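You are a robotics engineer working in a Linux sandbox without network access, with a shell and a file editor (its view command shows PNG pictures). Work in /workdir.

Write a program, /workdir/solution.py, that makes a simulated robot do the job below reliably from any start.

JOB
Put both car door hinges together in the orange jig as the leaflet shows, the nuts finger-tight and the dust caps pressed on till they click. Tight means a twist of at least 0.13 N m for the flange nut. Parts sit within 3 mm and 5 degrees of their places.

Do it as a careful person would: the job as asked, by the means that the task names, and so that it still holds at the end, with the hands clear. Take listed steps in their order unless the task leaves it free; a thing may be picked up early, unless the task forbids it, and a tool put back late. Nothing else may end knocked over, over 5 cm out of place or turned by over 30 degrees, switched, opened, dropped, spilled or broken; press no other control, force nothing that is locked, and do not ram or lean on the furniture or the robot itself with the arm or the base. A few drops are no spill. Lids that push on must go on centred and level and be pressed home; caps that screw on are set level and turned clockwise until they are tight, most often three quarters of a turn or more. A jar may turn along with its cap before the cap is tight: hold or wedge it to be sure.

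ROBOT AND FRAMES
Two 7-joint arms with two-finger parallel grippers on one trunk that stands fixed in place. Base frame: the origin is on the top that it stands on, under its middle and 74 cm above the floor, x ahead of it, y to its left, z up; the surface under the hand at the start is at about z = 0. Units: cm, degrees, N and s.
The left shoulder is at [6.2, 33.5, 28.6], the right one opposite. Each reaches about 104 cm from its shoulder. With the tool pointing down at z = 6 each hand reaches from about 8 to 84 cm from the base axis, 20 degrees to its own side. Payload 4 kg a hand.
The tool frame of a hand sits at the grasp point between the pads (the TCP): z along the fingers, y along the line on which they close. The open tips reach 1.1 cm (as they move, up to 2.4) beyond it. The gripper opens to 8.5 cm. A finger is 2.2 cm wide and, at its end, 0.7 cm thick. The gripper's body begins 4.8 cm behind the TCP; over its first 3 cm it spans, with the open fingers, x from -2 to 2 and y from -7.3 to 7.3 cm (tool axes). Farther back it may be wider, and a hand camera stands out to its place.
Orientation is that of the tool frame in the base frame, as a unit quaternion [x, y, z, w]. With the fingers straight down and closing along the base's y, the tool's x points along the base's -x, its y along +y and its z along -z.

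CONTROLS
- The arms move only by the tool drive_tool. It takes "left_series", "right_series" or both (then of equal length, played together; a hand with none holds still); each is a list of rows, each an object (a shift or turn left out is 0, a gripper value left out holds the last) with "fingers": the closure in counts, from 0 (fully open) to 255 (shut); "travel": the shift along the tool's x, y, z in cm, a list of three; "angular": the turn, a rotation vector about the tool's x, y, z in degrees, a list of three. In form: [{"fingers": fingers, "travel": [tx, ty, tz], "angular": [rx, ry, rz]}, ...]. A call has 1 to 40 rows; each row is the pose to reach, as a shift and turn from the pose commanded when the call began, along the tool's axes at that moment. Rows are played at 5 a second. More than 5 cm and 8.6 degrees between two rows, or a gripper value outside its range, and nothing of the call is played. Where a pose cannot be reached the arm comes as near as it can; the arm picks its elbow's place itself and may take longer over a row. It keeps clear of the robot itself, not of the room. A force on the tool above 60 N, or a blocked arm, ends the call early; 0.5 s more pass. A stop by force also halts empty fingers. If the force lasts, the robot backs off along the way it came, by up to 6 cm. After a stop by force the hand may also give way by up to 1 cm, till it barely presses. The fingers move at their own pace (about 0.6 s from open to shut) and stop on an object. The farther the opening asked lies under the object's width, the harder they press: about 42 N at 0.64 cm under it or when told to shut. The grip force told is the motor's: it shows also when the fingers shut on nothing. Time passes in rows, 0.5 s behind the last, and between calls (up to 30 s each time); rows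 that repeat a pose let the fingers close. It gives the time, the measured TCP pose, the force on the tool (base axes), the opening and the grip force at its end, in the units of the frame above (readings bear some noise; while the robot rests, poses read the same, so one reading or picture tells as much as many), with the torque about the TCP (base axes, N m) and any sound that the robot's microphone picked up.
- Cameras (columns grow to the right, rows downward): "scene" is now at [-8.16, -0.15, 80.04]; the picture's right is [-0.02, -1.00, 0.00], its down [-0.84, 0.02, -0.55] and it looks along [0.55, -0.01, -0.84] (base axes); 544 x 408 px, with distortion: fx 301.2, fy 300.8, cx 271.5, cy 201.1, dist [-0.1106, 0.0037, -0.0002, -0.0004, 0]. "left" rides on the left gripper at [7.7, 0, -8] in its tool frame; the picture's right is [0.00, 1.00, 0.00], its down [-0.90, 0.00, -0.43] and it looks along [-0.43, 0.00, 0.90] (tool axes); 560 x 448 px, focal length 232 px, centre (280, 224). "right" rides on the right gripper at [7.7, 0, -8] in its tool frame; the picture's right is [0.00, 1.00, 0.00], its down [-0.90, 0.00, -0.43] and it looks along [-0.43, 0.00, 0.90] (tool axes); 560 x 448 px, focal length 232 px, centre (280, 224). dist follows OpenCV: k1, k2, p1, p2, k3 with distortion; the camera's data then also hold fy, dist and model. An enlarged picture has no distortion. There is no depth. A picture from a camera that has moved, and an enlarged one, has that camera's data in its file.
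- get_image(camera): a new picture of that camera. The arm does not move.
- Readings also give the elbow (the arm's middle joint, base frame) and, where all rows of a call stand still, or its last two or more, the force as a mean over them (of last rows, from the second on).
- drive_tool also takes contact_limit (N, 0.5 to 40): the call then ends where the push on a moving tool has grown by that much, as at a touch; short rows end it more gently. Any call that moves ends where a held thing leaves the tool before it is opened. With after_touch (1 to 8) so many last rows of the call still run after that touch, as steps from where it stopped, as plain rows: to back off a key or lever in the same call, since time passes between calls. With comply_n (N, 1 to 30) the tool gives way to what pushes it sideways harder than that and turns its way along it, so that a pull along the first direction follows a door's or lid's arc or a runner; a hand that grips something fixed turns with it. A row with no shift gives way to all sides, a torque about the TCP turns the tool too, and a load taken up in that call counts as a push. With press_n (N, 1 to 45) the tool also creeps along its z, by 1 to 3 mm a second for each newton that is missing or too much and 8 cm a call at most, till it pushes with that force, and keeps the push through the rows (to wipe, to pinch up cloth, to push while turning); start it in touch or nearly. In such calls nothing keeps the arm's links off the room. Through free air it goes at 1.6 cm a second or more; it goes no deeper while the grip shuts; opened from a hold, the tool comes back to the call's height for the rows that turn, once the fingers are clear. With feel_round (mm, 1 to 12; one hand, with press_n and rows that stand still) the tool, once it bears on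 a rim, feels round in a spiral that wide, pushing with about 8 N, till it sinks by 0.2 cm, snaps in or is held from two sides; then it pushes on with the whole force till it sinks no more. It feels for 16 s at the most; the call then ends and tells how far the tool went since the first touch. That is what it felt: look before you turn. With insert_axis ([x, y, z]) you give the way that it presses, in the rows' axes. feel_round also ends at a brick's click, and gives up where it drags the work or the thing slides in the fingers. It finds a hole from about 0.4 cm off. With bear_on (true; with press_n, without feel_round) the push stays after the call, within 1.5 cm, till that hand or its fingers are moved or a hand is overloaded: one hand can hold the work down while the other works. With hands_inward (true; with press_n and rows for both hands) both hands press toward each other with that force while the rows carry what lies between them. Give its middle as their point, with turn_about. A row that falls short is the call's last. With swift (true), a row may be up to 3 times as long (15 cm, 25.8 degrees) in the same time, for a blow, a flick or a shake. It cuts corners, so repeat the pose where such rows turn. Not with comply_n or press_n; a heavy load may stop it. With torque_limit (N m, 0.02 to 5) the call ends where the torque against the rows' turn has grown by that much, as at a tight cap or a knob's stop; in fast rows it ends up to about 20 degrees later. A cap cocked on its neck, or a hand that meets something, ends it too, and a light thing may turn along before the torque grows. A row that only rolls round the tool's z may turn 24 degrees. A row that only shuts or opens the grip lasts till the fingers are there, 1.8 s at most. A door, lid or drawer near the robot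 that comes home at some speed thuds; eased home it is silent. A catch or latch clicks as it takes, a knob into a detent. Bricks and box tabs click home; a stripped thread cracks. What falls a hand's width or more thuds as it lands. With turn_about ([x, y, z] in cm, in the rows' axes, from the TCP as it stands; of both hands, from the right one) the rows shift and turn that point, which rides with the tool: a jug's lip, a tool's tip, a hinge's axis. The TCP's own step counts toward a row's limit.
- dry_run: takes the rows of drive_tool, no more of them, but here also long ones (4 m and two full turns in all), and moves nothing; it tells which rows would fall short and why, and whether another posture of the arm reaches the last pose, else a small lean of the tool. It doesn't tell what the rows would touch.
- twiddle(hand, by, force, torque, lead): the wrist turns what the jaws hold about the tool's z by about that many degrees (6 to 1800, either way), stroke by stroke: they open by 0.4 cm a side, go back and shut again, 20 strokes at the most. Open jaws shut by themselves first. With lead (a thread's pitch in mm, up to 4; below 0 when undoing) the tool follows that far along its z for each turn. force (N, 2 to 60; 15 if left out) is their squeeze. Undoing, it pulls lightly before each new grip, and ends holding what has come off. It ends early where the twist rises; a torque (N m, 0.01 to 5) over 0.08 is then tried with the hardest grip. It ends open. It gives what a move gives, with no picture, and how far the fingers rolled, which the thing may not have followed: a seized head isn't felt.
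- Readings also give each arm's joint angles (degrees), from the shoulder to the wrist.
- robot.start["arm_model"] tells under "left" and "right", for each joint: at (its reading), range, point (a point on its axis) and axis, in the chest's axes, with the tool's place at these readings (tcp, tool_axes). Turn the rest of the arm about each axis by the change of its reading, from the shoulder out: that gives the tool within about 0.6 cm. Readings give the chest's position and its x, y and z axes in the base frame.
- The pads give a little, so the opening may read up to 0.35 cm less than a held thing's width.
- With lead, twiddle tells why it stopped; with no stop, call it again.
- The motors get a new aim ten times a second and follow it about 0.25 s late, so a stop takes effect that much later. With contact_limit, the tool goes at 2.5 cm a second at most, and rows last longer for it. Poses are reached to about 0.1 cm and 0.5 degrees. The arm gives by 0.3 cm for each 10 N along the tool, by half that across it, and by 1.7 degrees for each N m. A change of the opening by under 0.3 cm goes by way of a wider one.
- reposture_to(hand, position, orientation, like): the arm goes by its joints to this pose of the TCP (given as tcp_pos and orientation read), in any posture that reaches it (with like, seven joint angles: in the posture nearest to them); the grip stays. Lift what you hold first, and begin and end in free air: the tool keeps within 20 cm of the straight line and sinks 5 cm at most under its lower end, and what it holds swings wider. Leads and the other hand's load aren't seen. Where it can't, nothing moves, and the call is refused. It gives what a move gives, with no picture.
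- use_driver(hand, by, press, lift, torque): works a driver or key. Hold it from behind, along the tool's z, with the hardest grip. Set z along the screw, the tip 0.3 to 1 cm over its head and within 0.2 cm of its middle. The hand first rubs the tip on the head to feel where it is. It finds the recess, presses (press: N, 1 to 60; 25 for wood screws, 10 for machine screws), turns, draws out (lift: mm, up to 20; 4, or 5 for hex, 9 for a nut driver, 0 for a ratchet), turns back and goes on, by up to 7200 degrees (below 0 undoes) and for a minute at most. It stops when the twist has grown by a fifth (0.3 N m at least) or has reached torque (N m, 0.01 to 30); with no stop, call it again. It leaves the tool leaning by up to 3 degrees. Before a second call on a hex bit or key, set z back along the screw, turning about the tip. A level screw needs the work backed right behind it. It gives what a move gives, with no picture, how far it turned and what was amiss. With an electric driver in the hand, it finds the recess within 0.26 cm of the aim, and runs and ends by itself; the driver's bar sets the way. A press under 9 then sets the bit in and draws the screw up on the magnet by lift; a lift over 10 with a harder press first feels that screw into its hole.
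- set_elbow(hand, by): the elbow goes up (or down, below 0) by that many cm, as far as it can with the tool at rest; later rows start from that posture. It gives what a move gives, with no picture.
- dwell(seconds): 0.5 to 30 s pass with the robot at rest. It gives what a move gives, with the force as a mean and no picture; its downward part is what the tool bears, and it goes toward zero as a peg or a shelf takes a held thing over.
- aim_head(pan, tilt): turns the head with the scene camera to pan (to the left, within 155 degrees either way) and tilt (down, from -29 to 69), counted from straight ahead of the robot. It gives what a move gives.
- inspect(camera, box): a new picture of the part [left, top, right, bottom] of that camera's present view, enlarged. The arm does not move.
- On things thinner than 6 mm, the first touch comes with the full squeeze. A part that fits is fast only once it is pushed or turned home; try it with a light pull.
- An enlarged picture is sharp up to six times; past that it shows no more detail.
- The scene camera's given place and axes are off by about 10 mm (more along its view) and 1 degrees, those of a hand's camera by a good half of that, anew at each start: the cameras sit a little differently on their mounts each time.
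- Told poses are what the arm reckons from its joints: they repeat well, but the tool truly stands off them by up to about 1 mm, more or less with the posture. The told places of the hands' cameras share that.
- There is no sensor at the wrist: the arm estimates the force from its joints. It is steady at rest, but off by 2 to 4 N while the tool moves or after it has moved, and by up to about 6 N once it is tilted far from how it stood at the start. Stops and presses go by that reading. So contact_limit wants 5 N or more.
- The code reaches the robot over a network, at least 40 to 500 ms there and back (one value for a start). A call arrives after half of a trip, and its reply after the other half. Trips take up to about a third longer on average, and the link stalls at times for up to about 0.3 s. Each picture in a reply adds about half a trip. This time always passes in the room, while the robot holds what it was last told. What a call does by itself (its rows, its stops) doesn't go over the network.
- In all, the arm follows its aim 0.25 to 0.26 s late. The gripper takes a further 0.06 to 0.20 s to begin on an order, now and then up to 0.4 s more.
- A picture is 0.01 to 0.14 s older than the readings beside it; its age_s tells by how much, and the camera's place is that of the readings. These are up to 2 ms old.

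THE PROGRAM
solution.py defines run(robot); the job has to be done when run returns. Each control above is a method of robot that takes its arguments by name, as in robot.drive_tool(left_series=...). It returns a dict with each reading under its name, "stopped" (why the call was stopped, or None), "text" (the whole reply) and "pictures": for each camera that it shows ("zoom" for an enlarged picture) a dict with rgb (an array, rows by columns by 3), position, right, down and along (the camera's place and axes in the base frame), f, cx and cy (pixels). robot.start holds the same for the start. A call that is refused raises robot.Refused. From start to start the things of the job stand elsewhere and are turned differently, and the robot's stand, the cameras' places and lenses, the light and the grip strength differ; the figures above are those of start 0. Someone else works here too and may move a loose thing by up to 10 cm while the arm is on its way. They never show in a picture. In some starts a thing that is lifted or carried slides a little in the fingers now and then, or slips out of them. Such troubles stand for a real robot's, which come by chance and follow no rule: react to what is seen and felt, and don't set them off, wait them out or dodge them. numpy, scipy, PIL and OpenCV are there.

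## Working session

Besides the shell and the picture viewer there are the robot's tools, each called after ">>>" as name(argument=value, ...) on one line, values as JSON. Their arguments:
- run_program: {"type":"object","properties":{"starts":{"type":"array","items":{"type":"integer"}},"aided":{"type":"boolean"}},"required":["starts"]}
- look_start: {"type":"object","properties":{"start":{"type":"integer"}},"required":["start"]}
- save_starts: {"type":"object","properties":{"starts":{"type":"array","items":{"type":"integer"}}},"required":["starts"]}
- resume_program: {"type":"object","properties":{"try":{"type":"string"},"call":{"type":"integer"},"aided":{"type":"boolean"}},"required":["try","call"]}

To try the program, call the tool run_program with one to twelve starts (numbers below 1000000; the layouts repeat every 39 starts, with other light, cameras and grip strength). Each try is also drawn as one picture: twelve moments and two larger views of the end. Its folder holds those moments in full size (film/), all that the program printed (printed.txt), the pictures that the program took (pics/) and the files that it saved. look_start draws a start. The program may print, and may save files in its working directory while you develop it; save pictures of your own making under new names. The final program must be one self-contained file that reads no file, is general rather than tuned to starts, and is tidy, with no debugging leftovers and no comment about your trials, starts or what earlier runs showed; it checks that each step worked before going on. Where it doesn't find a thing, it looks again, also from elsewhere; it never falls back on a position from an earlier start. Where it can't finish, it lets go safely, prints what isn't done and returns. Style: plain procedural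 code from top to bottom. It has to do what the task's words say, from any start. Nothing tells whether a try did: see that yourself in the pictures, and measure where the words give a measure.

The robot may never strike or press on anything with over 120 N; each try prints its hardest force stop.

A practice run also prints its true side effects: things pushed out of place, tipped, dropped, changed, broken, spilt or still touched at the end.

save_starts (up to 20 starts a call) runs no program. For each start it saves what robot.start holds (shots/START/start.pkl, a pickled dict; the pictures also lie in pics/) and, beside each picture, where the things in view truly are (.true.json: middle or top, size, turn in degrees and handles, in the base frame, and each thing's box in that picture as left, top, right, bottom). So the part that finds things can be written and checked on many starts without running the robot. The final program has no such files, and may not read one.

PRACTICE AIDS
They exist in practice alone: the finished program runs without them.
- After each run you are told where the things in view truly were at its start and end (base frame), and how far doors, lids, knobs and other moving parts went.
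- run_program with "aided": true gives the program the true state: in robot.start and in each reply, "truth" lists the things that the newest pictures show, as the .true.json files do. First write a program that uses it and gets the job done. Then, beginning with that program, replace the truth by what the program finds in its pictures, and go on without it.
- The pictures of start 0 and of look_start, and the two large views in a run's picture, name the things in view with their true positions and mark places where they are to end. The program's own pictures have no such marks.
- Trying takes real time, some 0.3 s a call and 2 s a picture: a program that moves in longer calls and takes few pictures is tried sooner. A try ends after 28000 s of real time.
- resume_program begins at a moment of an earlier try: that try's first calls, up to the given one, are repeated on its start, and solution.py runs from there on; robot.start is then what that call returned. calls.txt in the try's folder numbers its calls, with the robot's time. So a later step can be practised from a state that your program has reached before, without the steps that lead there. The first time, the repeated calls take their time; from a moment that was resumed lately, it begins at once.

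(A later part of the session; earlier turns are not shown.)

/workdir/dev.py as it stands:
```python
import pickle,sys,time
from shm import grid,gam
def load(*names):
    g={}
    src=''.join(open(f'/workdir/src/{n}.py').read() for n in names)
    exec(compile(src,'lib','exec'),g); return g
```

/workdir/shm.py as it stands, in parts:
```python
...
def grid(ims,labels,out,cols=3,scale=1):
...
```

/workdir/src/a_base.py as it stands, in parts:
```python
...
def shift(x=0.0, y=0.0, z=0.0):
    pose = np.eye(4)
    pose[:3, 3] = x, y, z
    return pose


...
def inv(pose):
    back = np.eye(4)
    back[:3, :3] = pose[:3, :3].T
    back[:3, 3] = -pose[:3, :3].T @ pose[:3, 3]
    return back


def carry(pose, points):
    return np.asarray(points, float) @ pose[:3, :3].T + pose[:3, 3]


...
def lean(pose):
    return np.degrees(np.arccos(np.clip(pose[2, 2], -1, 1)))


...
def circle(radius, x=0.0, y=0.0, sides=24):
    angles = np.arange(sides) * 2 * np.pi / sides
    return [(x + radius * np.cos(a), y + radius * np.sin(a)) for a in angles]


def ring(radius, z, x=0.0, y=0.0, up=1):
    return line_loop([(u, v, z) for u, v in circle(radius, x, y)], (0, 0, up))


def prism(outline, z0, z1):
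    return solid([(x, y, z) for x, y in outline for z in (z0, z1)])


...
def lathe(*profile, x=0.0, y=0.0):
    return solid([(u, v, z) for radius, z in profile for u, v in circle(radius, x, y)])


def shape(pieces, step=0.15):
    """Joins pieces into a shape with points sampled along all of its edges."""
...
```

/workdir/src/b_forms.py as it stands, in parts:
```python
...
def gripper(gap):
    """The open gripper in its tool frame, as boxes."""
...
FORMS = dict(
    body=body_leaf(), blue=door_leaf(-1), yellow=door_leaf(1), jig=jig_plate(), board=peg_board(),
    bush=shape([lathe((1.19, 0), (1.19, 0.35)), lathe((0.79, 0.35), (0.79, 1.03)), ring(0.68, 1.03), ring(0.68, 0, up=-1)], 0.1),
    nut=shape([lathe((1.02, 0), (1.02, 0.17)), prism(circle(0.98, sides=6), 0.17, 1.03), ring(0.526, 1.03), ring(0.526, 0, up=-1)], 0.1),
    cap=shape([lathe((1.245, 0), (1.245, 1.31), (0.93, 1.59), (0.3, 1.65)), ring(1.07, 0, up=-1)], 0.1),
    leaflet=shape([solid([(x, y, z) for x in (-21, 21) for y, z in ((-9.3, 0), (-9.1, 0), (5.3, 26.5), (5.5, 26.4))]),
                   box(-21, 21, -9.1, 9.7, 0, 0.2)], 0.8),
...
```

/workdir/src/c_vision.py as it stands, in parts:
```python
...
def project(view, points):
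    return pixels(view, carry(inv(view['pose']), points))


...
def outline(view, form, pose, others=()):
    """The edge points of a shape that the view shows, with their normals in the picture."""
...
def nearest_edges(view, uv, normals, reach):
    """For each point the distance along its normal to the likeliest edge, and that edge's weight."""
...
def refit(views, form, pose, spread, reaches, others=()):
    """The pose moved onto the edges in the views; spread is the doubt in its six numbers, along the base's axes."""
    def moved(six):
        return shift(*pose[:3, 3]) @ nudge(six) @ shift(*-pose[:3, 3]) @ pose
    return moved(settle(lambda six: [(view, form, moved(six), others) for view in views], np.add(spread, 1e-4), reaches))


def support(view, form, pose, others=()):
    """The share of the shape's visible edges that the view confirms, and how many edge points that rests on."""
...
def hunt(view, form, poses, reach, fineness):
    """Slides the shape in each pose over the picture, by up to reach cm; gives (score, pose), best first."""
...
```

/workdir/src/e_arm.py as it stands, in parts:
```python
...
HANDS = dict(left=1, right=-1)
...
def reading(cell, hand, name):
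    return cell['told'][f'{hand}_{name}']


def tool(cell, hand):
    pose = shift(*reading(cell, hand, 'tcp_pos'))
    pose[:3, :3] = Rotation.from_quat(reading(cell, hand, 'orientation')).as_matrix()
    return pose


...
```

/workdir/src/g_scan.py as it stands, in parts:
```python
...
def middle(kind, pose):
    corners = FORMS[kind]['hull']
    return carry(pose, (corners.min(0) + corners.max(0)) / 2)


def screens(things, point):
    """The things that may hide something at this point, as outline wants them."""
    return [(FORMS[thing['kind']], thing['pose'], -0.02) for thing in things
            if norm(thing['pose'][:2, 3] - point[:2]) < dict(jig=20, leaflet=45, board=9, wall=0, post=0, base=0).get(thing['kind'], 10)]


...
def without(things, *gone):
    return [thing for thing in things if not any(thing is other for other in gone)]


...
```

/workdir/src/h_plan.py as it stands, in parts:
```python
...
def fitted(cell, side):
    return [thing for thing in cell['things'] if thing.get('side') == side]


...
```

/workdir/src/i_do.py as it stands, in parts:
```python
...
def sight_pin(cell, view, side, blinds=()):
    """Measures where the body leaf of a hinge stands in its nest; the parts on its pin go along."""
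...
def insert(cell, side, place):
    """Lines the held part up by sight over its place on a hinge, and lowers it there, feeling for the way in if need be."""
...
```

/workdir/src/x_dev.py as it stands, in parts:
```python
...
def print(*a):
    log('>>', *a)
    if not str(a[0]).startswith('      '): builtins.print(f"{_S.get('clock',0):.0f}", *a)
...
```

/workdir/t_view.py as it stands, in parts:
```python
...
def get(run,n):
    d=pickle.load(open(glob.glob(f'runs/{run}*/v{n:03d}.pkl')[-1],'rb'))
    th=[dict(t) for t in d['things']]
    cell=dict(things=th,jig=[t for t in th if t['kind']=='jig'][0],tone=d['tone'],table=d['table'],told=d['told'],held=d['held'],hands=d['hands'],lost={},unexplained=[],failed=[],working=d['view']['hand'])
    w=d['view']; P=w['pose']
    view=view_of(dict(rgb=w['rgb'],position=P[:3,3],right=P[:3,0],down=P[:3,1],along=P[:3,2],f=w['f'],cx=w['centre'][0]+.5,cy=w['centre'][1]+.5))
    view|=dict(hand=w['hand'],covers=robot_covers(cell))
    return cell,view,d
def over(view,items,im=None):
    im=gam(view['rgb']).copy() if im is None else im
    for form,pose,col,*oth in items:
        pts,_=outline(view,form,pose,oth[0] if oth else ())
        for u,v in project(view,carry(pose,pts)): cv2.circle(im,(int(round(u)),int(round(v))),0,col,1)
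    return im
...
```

View /tmp/m.png

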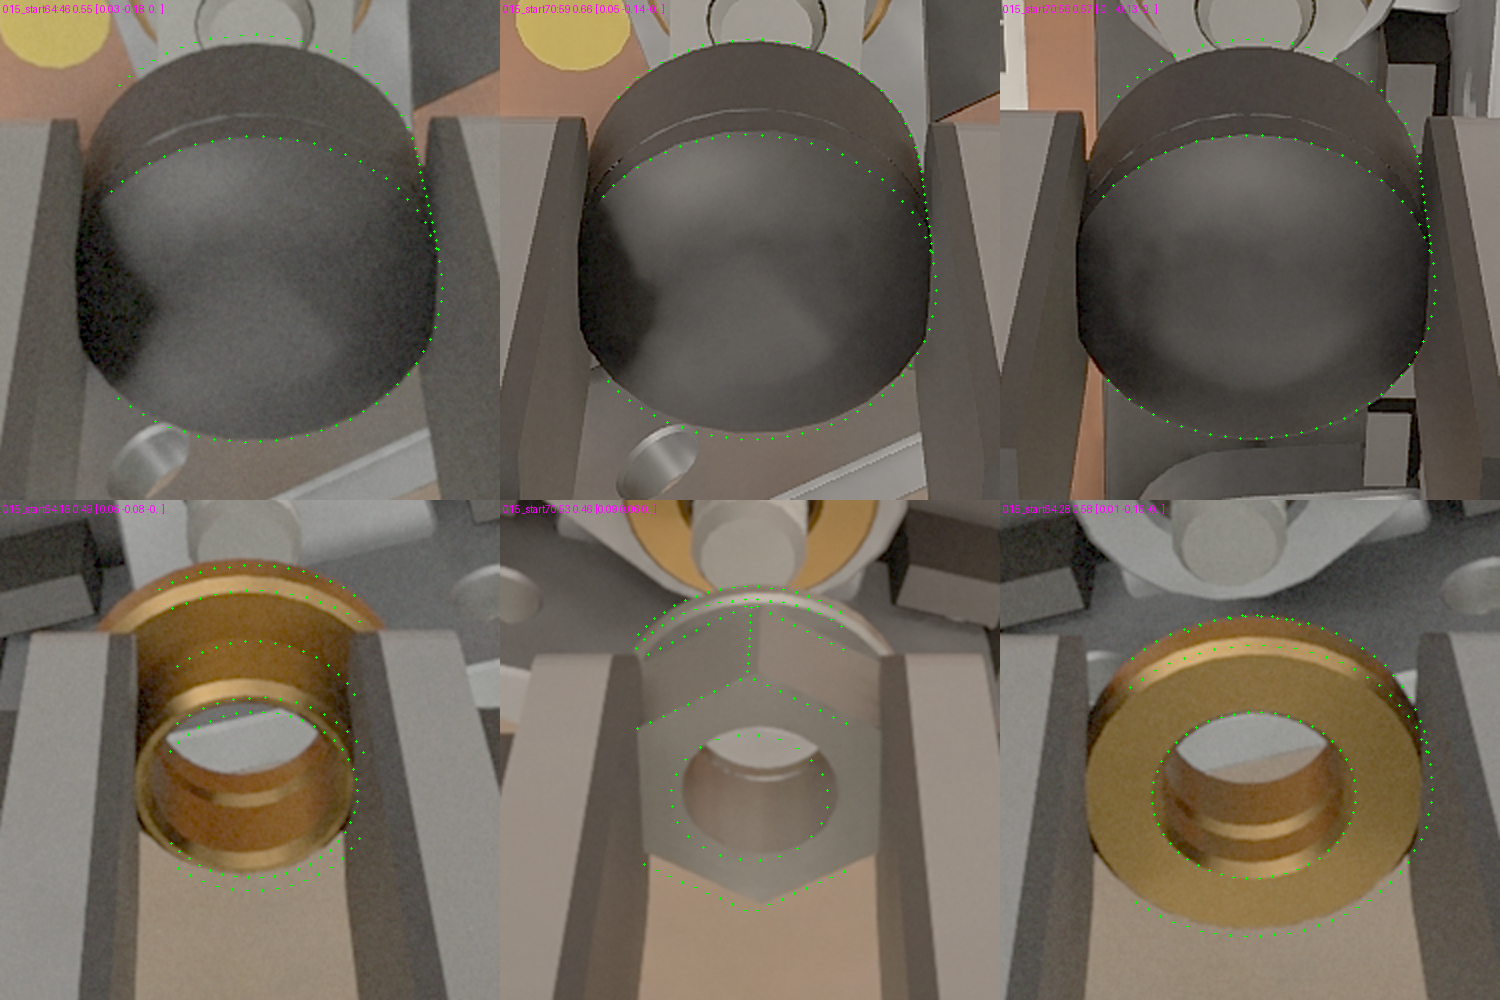

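```bash
cd /workdir && export OMP_NUM_THREADS=1 OPENBLAS_NUM_THREADS=1; cat > /tmp/c.py <<'EOF'
import sys; sys.path.insert(0,'/workdir')
from t_view import *
import re
out=[]
for run in ('015_start64','015_start70'):
    for m in re.finditer(r'VIEW (\d+) call (\d+) insert',open(f'runs/{run}/log.txt').read()):
        cell,view,d=get(run,int(m[1])); job=cell['held']; hand=job['hand']; kind=job['part']['kind']; form=FORMS[kind]; T=tool(cell,hand)
        view['covers']=[(shape(gripper(reading(cell,hand,'finger_gap')+0.3)[1:],9),T,0.1)]
        p0=T@job['hold']; c=middle(kind,p0); sight=c-view['pose'][:3,3]; sight/=-sight[2]
        R=[]
        for dz in np.arange(-0.2,0.61,0.1):
            p=refit([view],form,shift(*sight*dz)@p0,(0.1,0.1,0,0.3,0.3,1),(0.15,0.08,0.04,0.03,0.02))
            pts,nr=outline(view,form,p); miss,mer=nearest_edges(view,project(view,carry(p,pts)),nr,1.5)
            R.append((np.mean(mer*np.exp(-0.5*(miss/1.0)**2)),dz,(inv(T)@shift(*-sight*dz)@p-job['hold'])[:2,3].round(2)))
        b=max(R,key=lambda r:r[0])
        out.append(f"{run[-2:]} {hand:5} {m[1]} {kind:6} l{lean(p0):3.0f} "+' '.join(f'{r[0]:.2f}' for r in R)+f' best {b[1]:.1f} {b[2]} at0 {R[2][2]}')
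print('\n'.join(sorted(out)))
EOF
python3 /tmp/c.py
```

```text
64 left  25 yellow l  0 0.41 0.49 0.58 0.69 0.62 0.50 0.48 0.49 0.47 best 0.1 [0.16 0.07] at0 [0.13 0.05]
64 left  31 bush   l180 0.29 0.37 0.47 0.51 0.50 0.49 0.48 0.41 0.43 best 0.1 [0.05 0.1 ] at0 [0.05 0.1 ]
64 left  34 nut    l  0 0.29 0.34 0.41 0.46 0.45 0.46 0.44 0.40 0.40 best 0.3 [0.04 0.09] at0 [0.05 0.08]
64 right 10 body   l  0 0.37 0.35 0.36 0.33 0.33 0.26 0.26 0.37 0.36 best 0.5 [ 0.02 -0.2 ] at0 [ 0.06 -0.11]
64 right 13 body   l  0 0.44 0.39 0.36 0.34 0.38 0.34 0.32 0.28 0.23 best -0.2 [-0.02 -0.18] at0 [ 0.04 -0.12]
64 right 16 bush   l  0 0.26 0.26 0.23 0.26 0.27 0.28 0.29 0.30 0.25 best 0.5 [ 0.04 -0.11] at0 [ 0.05 -0.08]
64 right 19 bush   l  0 0.29 0.35 0.37 0.35 0.44 0.41 0.40 0.43 0.47 best 0.6 [ 0.  -0.1] at0 [ 0.02 -0.04]
64 right 22 blue   l  0 0.36 0.46 0.48 0.45 0.37 0.30 0.23 0.21 0.17 best 0.0 [ 0.05 -0.15] at0 [ 0.05 -0.15]
64 right 28 bush   l180 0.23 0.30 0.39 0.37 0.38 0.31 0.28 0.35 0.31 best 0.0 [ 0.01 -0.16] at0 [ 0.01 -0.16]
64 right 40 nut    l  0 0.32 0.33 0.37 0.39 0.38 0.36 0.37 0.37 0.36 best 0.1 [-0.02 -0.09] at0 [-0.01 -0.09]
64 right 43 cap    l  0 0.25 0.31 0.39 0.49 0.40 0.32 0.29 0.37 0.38 best 0.1 [-0.11 -0.11] at0 [-0.13 -0.11]
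64 right 46 cap    l  1 0.20 0.24 0.33 0.41 0.50 0.40 0.31 0.27 0.28 best 0.2 [ 0.01 -0.16] at0 [ 0.03 -0.18]
70 left  13 body   l  0 0.32 0.50 0.51 0.49 0.52 0.46 0.40 0.39 0.37 best 0.2 [0.08 0.14] at0 [0.01 0.18]
70 left  16 bush   l  0 0.31 0.32 0.32 0.31 0.34 0.38 0.38 0.42 0.41 best 0.5 [0.06 0.1 ] at0 [0.04 0.08]
70 left  38 nut    l  0 0.33 0.37 0.42 0.44 0.43 0.42 0.40 0.38 0.36 best 0.1 [0.03 0.08] at0 [0.03 0.08]
70 left  53 nut    l  0 0.23 0.22 0.23 0.36 0.38 0.34 0.41 0.40 0.35 best 0.4 [0.12 0.13] at0 [0.11 0.07]
70 right 10 body   l  1 0.60 0.60 0.58 0.57 0.50 0.49 0.40 0.39 0.41 best -0.2 [ 0.01 -0.14] at0 [ 0.07 -0.11]
70 right 19 bush   l  0 0.34 0.36 0.35 0.35 0.34 0.40 0.44 0.46 0.42 best 0.5 [ 0.09 -0.06] at0 [ 0.08 -0.02]
70 right 22 blue   l  0 0.37 0.49 0.51 0.54 0.52 0.49 0.40 0.37 0.36 best 0.1 [ 0.06 -0.08] at0 [ 0.05 -0.1 ]
70 right 25 yellow l  0 0.41 0.54 0.63 0.65 0.56 0.45 0.46 0.46 0.44 best 0.1 [-0.01 -0.09] at0 [-0.02 -0.09]
70 right 28 bush   l180 0.28 0.30 0.29 0.54 0.56 0.55 0.53 0.46 0.50 best 0.2 [ 0.01 -0.11] at0 [ 0.01 -0.04]
70 right 31 bush   l180 0.30 0.39 0.48 0.51 0.52 0.51 0.44 0.38 0.44 best 0.2 [ 0.04 -0.08] at0 [ 0.03 -0.08]
70 right 34 nut    l  0 0.28 0.34 0.41 0.45 0.41 0.37 0.35 0.36 0.39 best 0.1 [ 0.01 -0.1 ] at0 [ 0.01 -0.1 ]
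70 right 56 cap    l  0 0.31 0.31 0.40 0.43 0.36 0.29 0.30 0.28 0.32 best 0.1 [-0.03 -0.12] at0 [-0.   -0.12]
70 right 59 cap    l  0 0.23 0.39 0.41 0.54 0.59 0.43 0.34 0.31 0.28 best 0.2 [ 0.08 -0.13] at0 [ 0.04 -0.13]
```

```bash
cd /workdir && export OMP_NUM_THREADS=1 OPENBLAS_NUM_THREADS=1; cat > /tmp/d.py <<'EOF'
import sys; sys.path.insert(0,'/workdir')
from t_view import *
# median-plane profile: distance from the axis (toward the camera +) at the top level, for the middle column
ims=[];lab=[]
for a in sys.argv[1:]:
    run,n=a.split(':'); cell,view,d=get(run,int(n)); job=cell['held']; hand=job['hand']; kind=job['part']['kind']; T=tool(cell,hand)
    p=T@shift(0,0.1*HANDS[hand],0)@job['hold']
    uv=project(view,middle(kind,p)); x0,y0=int(uv[0]-110),int(min(uv[1]-110,448-220))
    im=cv2.resize(gam(view['rgb'],0.6)[y0:y0+220,x0:x0+220],None,fx=3,fy=3,interpolation=cv2.INTER_CUBIC)
    ims.append(im); lab.append(a)
grid(ims,lab,'/tmp/m.png',2,1)
EOF
python3 /tmp/d.py 015_start70:16 015_start70:19 015_start70:31 015_start70:38
```

```text
(no output)
```

View /tmp/m.png

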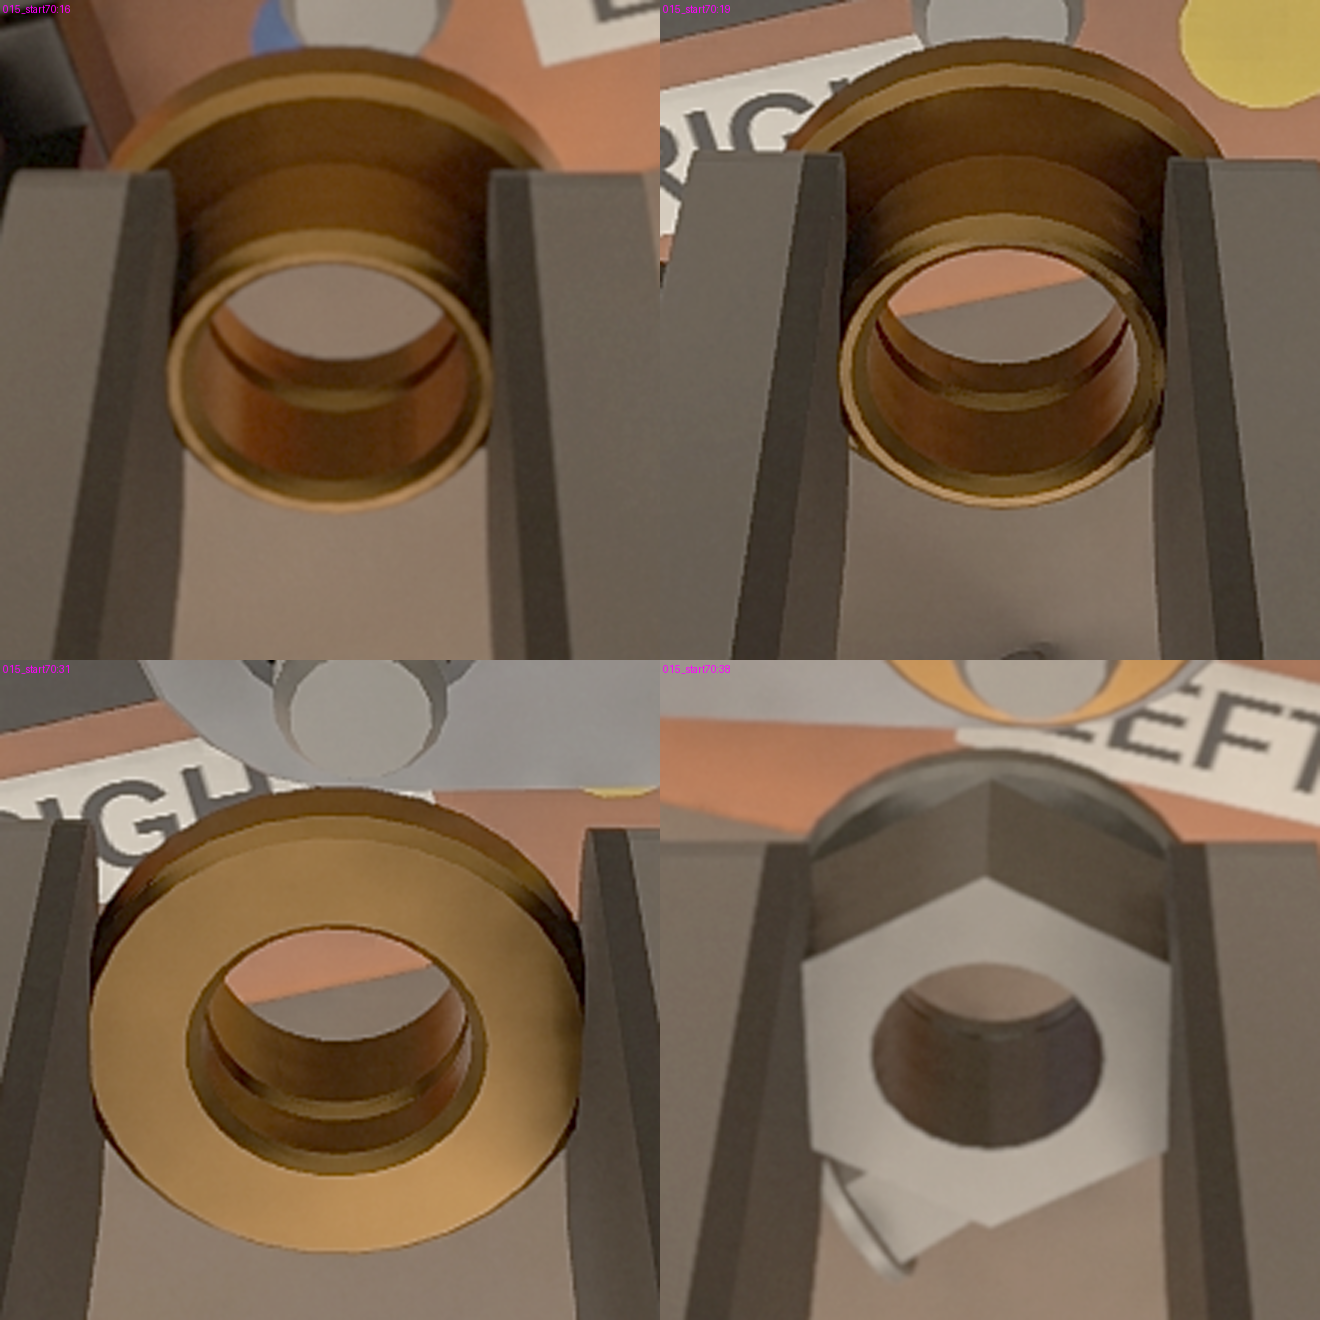

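```bash
cd /workdir && export OMP_NUM_THREADS=1 OPENBLAS_NUM_THREADS=1; cat > fitdims4.py <<'EOF'
import sys; sys.path.insert(0,'/workdir')
from t_view import *
import re
kind=sys.argv[1]
V=[]
for run in ('015_start64','015_start70'):
    for m in re.finditer(r'VIEW (\d+) call (\d+) insert',open(f'runs/{run}/log.txt').read()):
        cell,view,d=get(run,int(m[1])); job=cell['held']; hand=job['hand']; T=tool(cell,hand)
        if job['part']['kind']!=kind: continue
        view['covers']=[(shape(gripper(reading(cell,hand,'finger_gap')+0.1)[1:],9),T@shift(y=0.1*HANDS[hand]),0.08)]
        V.append([view,T@shift(-0.03,0.1*HANDS[hand],0.1)@job['hold']])
M=dict(bush=(lambda R1,h,R2,H,R3,c,d:shape([lathe((R1-c,0),(R1,c),(R1,h-c),(R1-c,h)),lathe((R2,h),(R2,H-d),(R2-d,H)),ring(R3,H),ring(R3,0,up=-1)],0.1),[1.19,0.35,0.79,1.03,0.67,0.07,0.06]),
 nut=(lambda R1,h,R2,H,R3,c:shape([lathe((R1-c,0),(R1,c),(R1,h-c),(R1-c,h)),prism(circle(R2,sides=6),h,H),ring(R3,H),ring(R3,0,up=-1)],0.1),[1.02,0.17,0.98,1.03,0.526,0.04]),
 cap=(lambda R,h,r2,h2,r3,h3,H:shape([lathe((R,0),(R,h),(r2,h2),(r3,h3),(0.3,H)),ring(1.07,0,up=-1)],0.1),[1.245,1.31,1.1,1.48,0.8,1.58,1.65]))
make,p=M[kind]; p=np.array(p)
def score(p,keep=False):
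    form=make(*p); S=[]
    for v in V:
        q=refit([v[0]],form,v[1],(0.1,0.1,0,0,0,1),(0.08,0.04,0.02) if keep else (0.03,0.02))
        if keep: v[1]=q
        pts,nr=outline(v[0],form,q); miss,mer=nearest_edges(v[0],project(v[0],carry(q,pts)),nr,1.5)
        S.append(np.mean(mer*np.exp(-0.5*(miss/1.2)**2)))
    return np.mean(S),np.round(S,2)
print(score(p,True))
for st in (0.03,0.02,0.01,0.01):
    best=score(p,True)[0]
    for i in range(len(p)):
        for s in (1,-1):
            while True:
                q=p.copy(); q[i]+=s*st
                try: sc=score(q)[0]
                except Exception: break
                if sc>best+0.001: best,p=sc,q
                else: break
    print(p.round(3),score(p,True))
form=make(*p); ims=[]
for view,p1 in V[:6]:
    uv=project(view,middle(kind,p1)); x0,y0=int(uv[0]-125),int(min(uv[1]-125,448-250))
    im=cv2.resize(gam(view['rgb'],0.5)[y0:y0+250,x0:x0+250],None,fx=2,fy=2,interpolation=cv2.INTER_CUBIC)
    pts,_=outline(view,form,p1)
    for u,v in (project(view,carry(p1,pts))-(x0,y0)+.5)*2-.5: cv2.circle(im,(int(round(u)),int(round(v))),1,(0,255,0),-1)
    ims.append(im)
grid(ims,['']*6,f'/tmp/f_{kind}.png',3,1)
EOF
(python3 fitdims4.py bush > /tmp/fb.txt &  python3 fitdims4.py nut > /tmp/fn.txt; python3 fitdims4.py cap > /tmp/fc.txt; wait); cat /tmp/fb.txt /tmp/fn.txt /tmp/fc.txt
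```

```text
(np.float64(0.5353058088308777), array([0.34, 0.65, 0.4 , 0.62, 0.6 , 0.36, 0.74, 0.57]))
[1.19 0.41 0.79 1.06 0.67 0.07 0.06] (np.float64(0.6150597471048935), array([0.34, 0.69, 0.48, 0.69, 0.63, 0.65, 0.78, 0.66]))
[1.19 0.41 0.79 1.06 0.69 0.07 0.06] (np.float64(0.6216963552347519), array([0.35, 0.65, 0.5 , 0.75, 0.58, 0.66, 0.78, 0.72]))
[1.2  0.41 0.8  1.03 0.68 0.07 0.06] (np.float64(0.6828173332638371), array([0.34, 0.75, 0.6 , 0.82, 0.66, 0.7 , 0.83, 0.76]))
[1.2  0.4  0.8  1.03 0.68 0.07 0.06] (np.float64(0.6868197851825661), array([0.36, 0.76, 0.58, 0.82, 0.66, 0.7 , 0.85, 0.78]))
(np.float64(0.5495881569643206), array([0.62, 0.43, 0.59, 0.6 , 0.5 ]))
[1.02  0.2   0.98  1.03  0.526 0.04 ] (np.float64(0.5694981989518743), array([0.65, 0.42, 0.6 , 0.61, 0.56]))
[1.04  0.22  0.98  1.03  0.526 0.04 ] (np.float64(0.6058047238261766), array([0.69, 0.49, 0.65, 0.63, 0.56]))
[1.04  0.22  0.98  1.02  0.526 0.04 ] (np.float64(0.6095934043673014), array([0.69, 0.49, 0.65, 0.64, 0.58]))
[1.04  0.21  0.98  1.02  0.526 0.04 ] (np.float64(0.6163793837014329), array([0.7 , 0.5 , 0.66, 0.65, 0.57]))
(np.float64(0.512989363461731), array([0.54, 0.45, 0.47, 0.59]))
[1.245 1.28  1.1   1.48  0.8   1.58  1.65 ] (np.float64(0.6399152670190111), array([0.66, 0.57, 0.6 , 0.72]))
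[1.245 1.28  1.1   1.48  0.8   1.58  1.65 ] (np.float64(0.6381798371289974), array([0.66, 0.57, 0.6 , 0.72]))
[1.245 1.28  1.1   1.48  0.8   1.58  1.65 ] (np.float64(0.6384762805804324), array([0.66, 0.57, 0.6 , 0.72]))
[1.245 1.28  1.1   1.48  0.8   1.58  1.65 ] (np.float64(0.6382856156787811), array([0.66, 0.57, 0.6 , 0.72]))
```

View /tmp/f_bush.png

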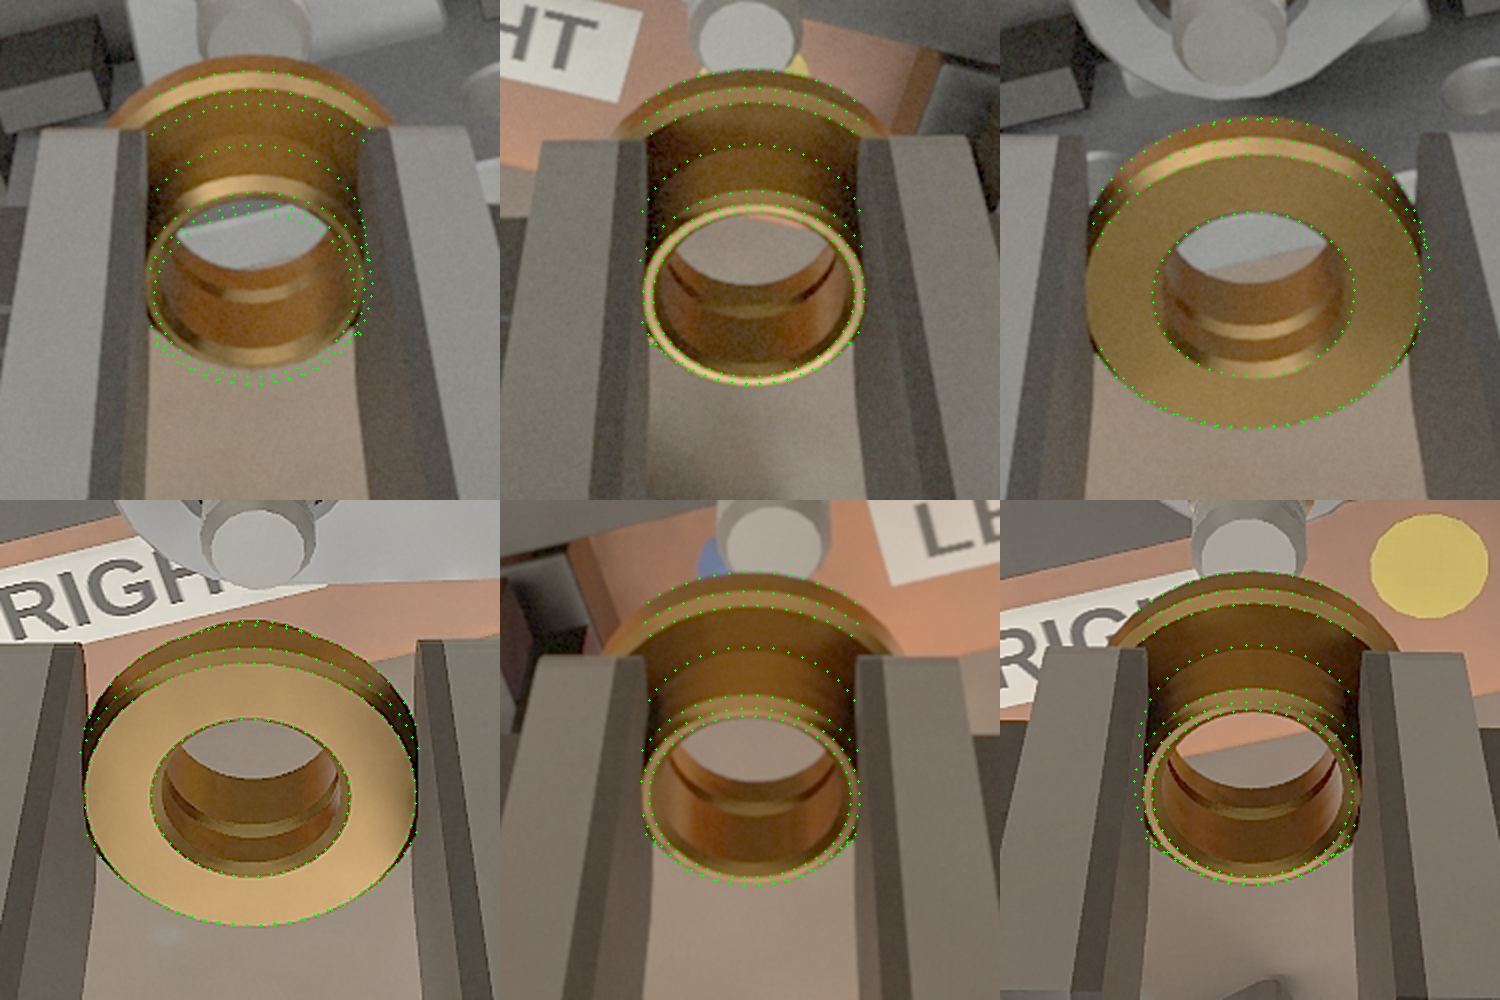

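```bash
cd /workdir && export OMP_NUM_THREADS=1 OPENBLAS_NUM_THREADS=1; python3 - <<'EOF'
import re
s=open('src/b_forms.py').read()
a=s.index("    bush=shape("); b=s.index("    leaflet=shape(")
s=s[:a]+'''    bush=shape([lathe((1.13, 0), (1.2, 0.07), (1.2, 0.33), (1.13, 0.4)), lathe((0.8, 0.4), (0.8, 0.97), (0.74, 1.03)),
                ring(0.68, 1.03), ring(0.68, 0, up=-1)], 0.1),
    nut=shape([lathe((1.0, 0), (1.04, 0.04), (1.04, 0.17), (1.0, 0.21)), prism(circle(0.98, sides=6), 0.21, 1.02),
               ring(0.526, 1.02), ring(0.526, 0, up=-1)], 0.1),
    cap=shape([lathe((1.245, 0), (1.245, 1.28), (1.1, 1.48), (0.8, 1.58), (0.3, 1.65)), ring(1.07, 0, up=-1)], 0.1),
'''+s[b:]
open('src/b_forms.py','w').write(s)
EOF
cat > /tmp/e.py <<'EOF'
import sys; sys.path.insert(0,'/workdir')
from t_view import *
import re
out=[]
PT=shape([lathe((0.49,3.9),(0.49,4.31),(0.4,4.43))],0.05)
for run in ('015_start64','015_start70'):
    for m in re.finditer(r'VIEW (\d+) call (\d+) insert',open(f'runs/{run}/log.txt').read()):
        cell,view,d=get(run,int(m[1])); job=cell['held']; hand=job['hand']; kind=job['part']['kind']; form=FORMS[kind]; T=tool(cell,hand)
        t=time.time()
        p0=T@job['hold']; c=middle(kind,p0); sight=c-view['pose'][:3,3]; sight/=-sight[2]
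        R=[]
        for dz in np.arange(-0.1,0.61,0.1):
            sc,p=hunt(view,form,[shift(*sight*dz)@p0],0.5,0.025)[0]
            off=(inv(T)@shift(*-sight*dz)@p-job['hold'])[:2,3]
            v=view|dict(covers=[(shape(gripper(reading(cell,hand,'finger_gap')+0.1)[1:],9),T@shift(y=off[1]),0.08)])
            p=refit([v],form,p,(0.05,0.05,0,0.3,0.3,1),(0.04,0.03,0.02))
            pts,nr=outline(v,form,p); miss,mer=nearest_edges(v,project(v,carry(p,pts)),nr,1.5)
            R.append((np.mean(mer*np.exp(-0.5*(miss/1.0)**2)),dz,(inv(T)@shift(*-sight*dz)@p-job['hold'])[:2,3].round(2)))
        b=max(R,key=lambda r:r[0])
        txt=f"{run[-2:]} {hand:5} {m[1]} {kind:6} l{lean(p0):3.0f} "+' '.join(f'{r[0]:.2f}' for r in R)+f' best {b[1]:.1f} {b[2]} at.1 {R[2][2]} {time.time()-t:.1f}s'
        side=1 if carry(inv(cell['jig']['pose']),T[:3,3])[0]>0 else -1
        if fitted(cell,side):
            bl=[(form,T@shift(*b[2],0)@job['hold'],0.1)]
            sight_pin(cell,view,side,bl); P=fitted(cell,side)[0]['pose']
            oth=screens(fitted(cell,side)[1:],P[:3,3])+bl
            q=refit([view],PT,P,(0.1,0.1,0,0,0,0),(0.1,0.06,0.03,0.02),oth)
            txt+=f" pin {support(view,FORMS['body'],P,oth)[0]:.2f} top {support(view,PT,q,oth)[0]:.2f} {(T[:3,:3].T@(q-P)[:3,3])[:2].round(2)}"
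        out.append(txt)
print('\n'.join(sorted(out)))
EOF
python3 /tmp/e.py
```

```text
64 left  25 yellow l  0 0.46 0.58 0.69 0.65 0.51 0.48 0.39 0.37 best 0.1 [0.16 0.07] at.1 [0.16 0.07] 0.2s pin 0.56 top 0.43 [-0.    0.03]
64 left  31 bush   l180 0.52 0.73 0.80 0.62 0.45 0.40 0.37 0.42 best 0.1 [0.05 0.1 ] at.1 [0.05 0.1 ] 0.2s pin 0.72 top 0.65 [-0.01 -0.  ]
64 left  34 nut    l  0 0.54 0.63 0.69 0.63 0.53 0.47 0.43 0.40 best 0.1 [0.04 0.08] at.1 [0.04 0.08] 0.2s pin 0.71 top 0.60 [ 0. -0.]
64 right 10 body   l  0 0.36 0.36 0.33 0.32 0.51 0.51 0.51 0.50 best 0.3 [ 0.16 -0.14] at.1 [ 0.1  -0.13] 0.3s
64 right 13 body   l  0 0.49 0.45 0.42 0.38 0.36 0.44 0.42 0.43 best -0.1 [ 0.01 -0.19] at.1 [ 0.07 -0.15] 0.2s
64 right 16 bush   l  0 0.45 0.52 0.53 0.44 0.43 0.38 0.41 0.39 best 0.1 [ 0.14 -0.16] at.1 [ 0.14 -0.16] 0.2s pin 0.59 top 0.49 [ 0.04 -0.01]
64 right 19 bush   l  0 0.48 0.66 0.72 0.60 0.52 0.49 0.46 0.45 best 0.1 [ 0.03 -0.1 ] at.1 [ 0.03 -0.1 ] 0.2s pin 0.62 top 0.57 [-0.01 -0.01]
64 right 22 blue   l  0 0.42 0.50 0.46 0.34 0.42 0.39 0.36 0.30 best 0.0 [ 0.05 -0.15] at.1 [ 0.05 -0.15] 0.2s pin 0.43 top 0.46 [-0.    0.02]
64 right 28 bush   l180 0.48 0.61 0.57 0.38 0.30 0.36 0.41 0.39 best 0.0 [ 0.01 -0.16] at.1 [ 0.01 -0.17] 0.2s pin 0.36 top 0.39 [-0.12 -0.04]
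64 right 40 nut    l  0 0.52 0.50 0.45 0.42 0.41 0.39 0.38 0.35 best -0.1 [-0.02 -0.09] at.1 [ 0.   -0.09] 0.2s pin 0.67 top 0.59 [-0.05 -0.  ]
64 right 43 cap    l  0 0.50 0.59 0.63 0.48 0.32 0.29 0.32 0.41 best 0.1 [-0.11 -0.11] at.1 [-0.11 -0.11] 0.2s pin 0.35 top 0.28 [ 0.02 -0.06]
64 right 46 cap    l  1 0.38 0.47 0.59 0.62 0.43 0.34 0.34 0.34 best 0.2 [ 0.   -0.16] at.1 [-0.01 -0.16] 0.2s pin 0.60 top 0.77 [-0.02 -0.06]
70 left  13 body   l  0 0.56 0.51 0.49 0.49 0.45 0.40 0.39 0.38 best -0.1 [-0.02  0.17] at.1 [0.05 0.17] 0.2s
70 left  16 bush   l  0 0.44 0.49 0.63 0.62 0.49 0.49 0.47 0.43 best 0.1 [0.11 0.1 ] at.1 [0.11 0.1 ] 0.2s pin 0.67 top 0.57 [-0.01  0.01]
70 left  38 nut    l  0 0.47 0.59 0.63 0.56 0.51 0.47 0.42 0.38 best 0.1 [0.02 0.08] at.1 [0.02 0.08] 0.2s pin 0.59 top 0.59 [-0.02  0.03]
70 left  53 nut    l  0 0.40 0.44 0.53 0.53 0.45 0.40 0.38 0.38 best 0.2 [0.14 0.13] at.1 [0.13 0.13] 0.2s pin 0.61 top 0.54 [-0.02 -0.01]
70 right 10 body   l  1 0.62 0.60 0.58 0.51 0.48 0.51 0.51 0.49 best -0.1 [ 0.05 -0.13] at.1 [ 0.1  -0.09] 0.2s
70 right 19 bush   l  0 0.52 0.61 0.67 0.61 0.56 0.54 0.49 0.45 best 0.1 [ 0.14 -0.05] at.1 [ 0.14 -0.05] 0.2s pin 0.71 top 0.58 [-0.   -0.01]
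70 right 22 blue   l  0 0.48 0.53 0.54 0.53 0.48 0.43 0.38 0.38 best 0.1 [ 0.07 -0.08] at.1 [ 0.07 -0.08] 0.2s pin 0.55 top 0.54 [0.06 0.  ]
70 right 25 yellow l  0 0.54 0.64 0.65 0.57 0.44 0.47 0.46 0.44 best 0.1 [-0.   -0.09] at.1 [-0.   -0.09] 0.2s pin 0.61 top 0.44 [-0.02  0.  ]
70 right 28 bush   l180 0.48 0.67 0.82 0.77 0.59 0.48 0.40 0.48 best 0.1 [ 0.   -0.11] at.1 [ 0.   -0.11] 0.2s pin 0.67 top 0.57 [-0.01 -0.  ]
70 right 31 bush   l180 0.49 0.68 0.76 0.63 0.48 0.39 0.37 0.42 best 0.1 [ 0.03 -0.08] at.1 [ 0.03 -0.08] 0.2s pin 0.68 top 0.58 [-0.01 -0.  ]
70 right 34 nut    l  0 0.51 0.60 0.64 0.57 0.51 0.48 0.45 0.41 best 0.1 [ 0.  -0.1] at.1 [ 0.  -0.1] 0.2s pin 0.66 top 0.64 [-0.   -0.01]
70 right 56 cap    l  0 0.44 0.53 0.61 0.44 0.33 0.32 0.34 0.34 best 0.1 [-0.04 -0.12] at.1 [-0.04 -0.12] 0.2s pin 0.64 top 0.75 [ 0.02 -0.01]
70 right 59 cap    l  0 0.34 0.53 0.72 0.69 0.45 0.33 0.33 0.30 best 0.1 [ 0.06 -0.13] at.1 [ 0.06 -0.13] 0.2s pin 0.68 top 0.77 [-0.   -0.03]
```

```bash
cd /workdir && export OMP_NUM_THREADS=1 OPENBLAS_NUM_THREADS=1; cat > /tmp/f.py <<'EOF'
import sys; sys.path.insert(0,'/workdir')
from t_view import *
import re
out=[];ims=[];lab=[]
PT=shape([lathe((0.49,3.9),(0.49,4.31),(0.4,4.43))],0.05)
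for run in ('015_start64','015_start70'):
    for m in re.finditer(r'VIEW (\d+) call (\d+) insert',open(f'runs/{run}/log.txt').read()):
        cell,view,d=get(run,int(m[1])); job=cell['held']; hand=job['hand']; kind=job['part']['kind']; form=FORMS[kind]; T=tool(cell,hand)
        side=1 if carry(inv(cell['jig']['pose']),T[:3,3])[0]>0 else -1
        if not fitted(cell,side): continue
        t=time.time()
        body=fitted(cell,side)[0]; P=body['pose']
        oth=screens(without(cell['things'],body),P[:3,3])+[(form,T@shift(0,0.1*HANDS[hand],0)@job['hold'],0.15)]
        v=view|dict(covers=view['covers']+oth)
        R=[]
        for dx in(-.15,0,.15):
          for dy in(-.15,0,.15):
            q=refit([view],FORMS['body'],shift(dx,dy)@P,(0.1,0.1,0.05,0,0,1),(0.08,0.04,0.03),oth); R.append((support(view,FORMS['body'],q,oth),len(R),q))
        q=max(R)[2]
        q2=refit([view],PT,q,(0.1,0.1,0,0,0,0),(0.06,0.03,0.02),oth)
        out.append(f"{run[-2:]} {hand:5} {m[1]} {kind:6} "+' '.join(f'{r[0][0]:.2f}' for r in R)+f" n{max(R)[0][1]} {(q-P)[:3,3].round(2)} top {support(view,PT,q2,oth)[0]:.2f} {(T[:3,:3].T@(q2-q)[:3,3])[:2].round(2)} {time.time()-t:.1f}")
        if (run[-2:],m[1]) in (('64','28'),('64','43'),('64','22'),('70','22')): ims.append(over(view,[(FORMS['body'],q,(0,255,0),oth)])); lab.append(m[1])
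print('\n'.join(sorted(out))); grid(ims,lab,'/tmp/m.png',2,1)
EOF
python3 /tmp/f.py
```

```text
64 left  25 yellow 0.32 0.22 0.19 0.55 0.38 0.34 0.64 0.39 0.42 n241 [ 0.07 -0.19  0.01] top 0.53 [-0.03 -0.01] 0.2
64 left  31 bush   0.39 0.68 0.48 0.64 0.73 0.52 0.56 0.69 0.41 n223 [-0.01 -0.01  0.01] top 0.65 [-0. -0.] 0.2
64 left  34 nut    0.32 0.31 0.23 0.66 0.67 0.44 0.72 0.71 0.46 n222 [ 0.13 -0.06  0.01] top 0.61 [-0.01 -0.02] 0.2
64 right 16 bush   0.61 0.61 0.44 0.49 0.61 0.39 0.37 0.38 0.33 n277 [-0.15 -0.02 -0.  ] top 0.52 [-0.02 -0.01] 0.2
64 right 19 bush   0.27 0.38 0.39 0.34 0.61 0.61 0.35 0.63 0.63 n286 [0.09 0.07 0.02] top 0.58 [-0.01 -0.01] 0.2
64 right 22 blue   0.25 0.23 0.27 0.29 0.32 0.48 0.35 0.30 0.43 n298 [0.05 0.21 0.  ] top 0.17 [-0.01 -0.  ] 0.2
64 right 28 bush   0.57 0.35 0.30 0.35 0.35 0.32 0.38 0.34 0.29 n190 [-0.11 -0.21  0.  ] top 0.58 [ 0. -0.] 0.2
64 right 40 nut    0.34 0.33 0.42 0.45 0.55 0.62 0.47 0.65 0.55 n202 [0.06 0.09 0.01] top 0.58 [-0.06 -0.01] 0.2
64 right 43 cap    0.24 0.30 0.25 0.41 0.38 0.34 0.32 0.46 0.41 n186 [0.2  0.02 0.01] top 0.83 [-0.01 -0.06] 0.3
64 right 46 cap    0.58 0.63 0.64 0.58 0.59 0.58 0.42 0.39 0.39 n205 [-0.14  0.08  0.01] top 0.79 [-0.05  0.02] 0.3
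70 left  16 bush   0.57 0.22 0.14 0.66 0.64 0.30 0.67 0.35 0.30 n272 [ 0.06 -0.19  0.02] top 0.57 [-0.01  0.01] 0.2
70 left  38 nut    0.27 0.21 0.15 0.63 0.39 0.39 0.63 0.40 0.35 n210 [ 0.04 -0.21  0.02] top 0.58 [-0.02  0.01] 0.2
70 left  53 nut    0.39 0.67 0.35 0.41 0.64 0.42 0.27 0.40 0.32 n175 [-0.07 -0.02  0.01] top 0.57 [-0.02 -0.01] 0.3
70 right 19 bush   0.17 0.22 0.33 0.34 0.38 0.72 0.41 0.47 0.74 n269 [0.12 0.16 0.02] top 0.60 [-0.01 -0.01] 0.2
70 right 22 blue   0.17 0.53 0.59 0.17 0.56 0.58 0.28 0.48 0.35 n131 [-0.12  0.14  0.01] top 0.52 [-0.   -0.01] 0.2
70 right 25 yellow 0.34 0.41 0.26 0.52 0.61 0.36 0.29 0.37 0.22 n300 [ 0.   -0.04 -0.  ] top 0.00 [-0.02 -0.  ] 0.2
70 right 28 bush   0.31 0.32 0.35 0.37 0.67 0.69 0.39 0.51 0.65 n214 [0.04 0.08 0.  ] top 0.62 [-0.  0.] 0.2
70 right 31 bush   0.24 0.29 0.50 0.48 0.68 0.69 0.54 0.67 0.48 n217 [ 0.03  0.06 -0.01] top 0.60 [-0.01 -0.  ] 0.2
70 right 34 nut    0.24 0.34 0.29 0.41 0.68 0.66 0.58 0.68 0.47 n179 [ 0.1   0.01 -0.  ] top 0.63 [-0.04 -0.  ] 0.2
70 right 56 cap    0.47 0.48 0.51 0.50 0.63 0.64 0.46 0.41 0.43 n138 [-0.04  0.1   0.01] top 0.78 [ 0.   -0.01] 0.3
70 right 59 cap    0.35 0.44 0.42 0.62 0.68 0.67 0.34 0.39 0.40 n209 [ 0.02  0.07 -0.  ] top 0.79 [-0.   -0.03] 0.2
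```

View /tmp/m.png

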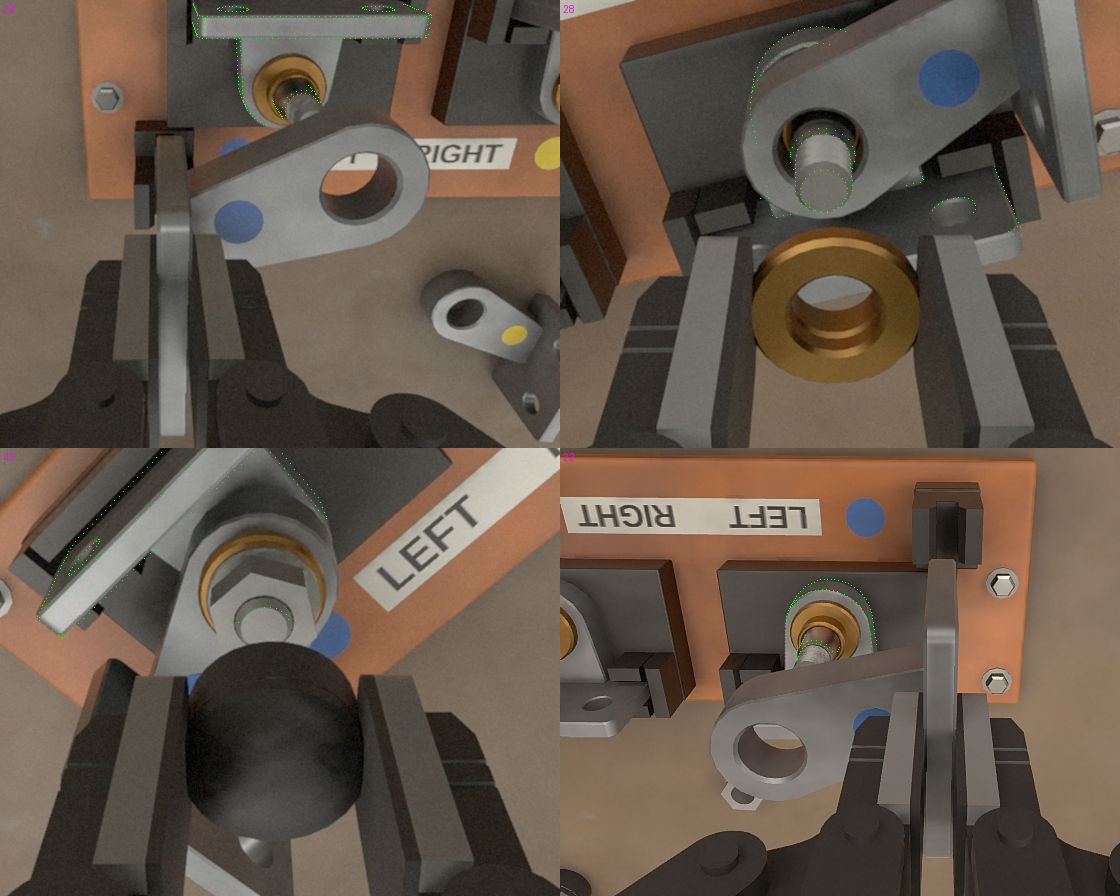

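```bash
cd /workdir && export OMP_NUM_THREADS=1 OPENBLAS_NUM_THREADS=1; cat > /tmp/g.py <<'EOF'
import sys; sys.path.insert(0,'/workdir')
from t_view import *
ims=[];lab=[]
for a in sys.argv[1:]:
    run,n=a.split(':'); cell,view,d=get(run,int(n)); job=cell['held']; hand=job['hand']; kind=job['part']['kind']; form=FORMS[kind]; T=tool(cell,hand)
    p=hunt(view,form,[T@shift(-0.05,0,0.08)@job['hold']],0.4,0.025)[0][1]
    off=(inv(T)@p-job['hold'])[:3,3]
    v=view|dict(covers=[(shape(gripper(reading(cell,hand,'finger_gap')+0.1)[1:],9),T@shift(y=off[1]),0.08)])
    p=refit([v],form,p,(0.05,0.05,0,0.3,0.3,1),(0.04,0.03,0.02))
    ims.append(over(v,[(form,p,(0,255,0)),(FORMS['jig'],cell['jig']['pose'],(255,0,255),[(form,p,0.1)])])); lab.append(f"{a} {support(v,form,p)} {off.round(2)}")
grid(ims,lab,'/tmp/m.png',2,1.3)
EOF
python3 /tmp/g.py 015_start64:10 015_start64:13 015_start70:10 015_start70:13
```

```text
(no output)
```

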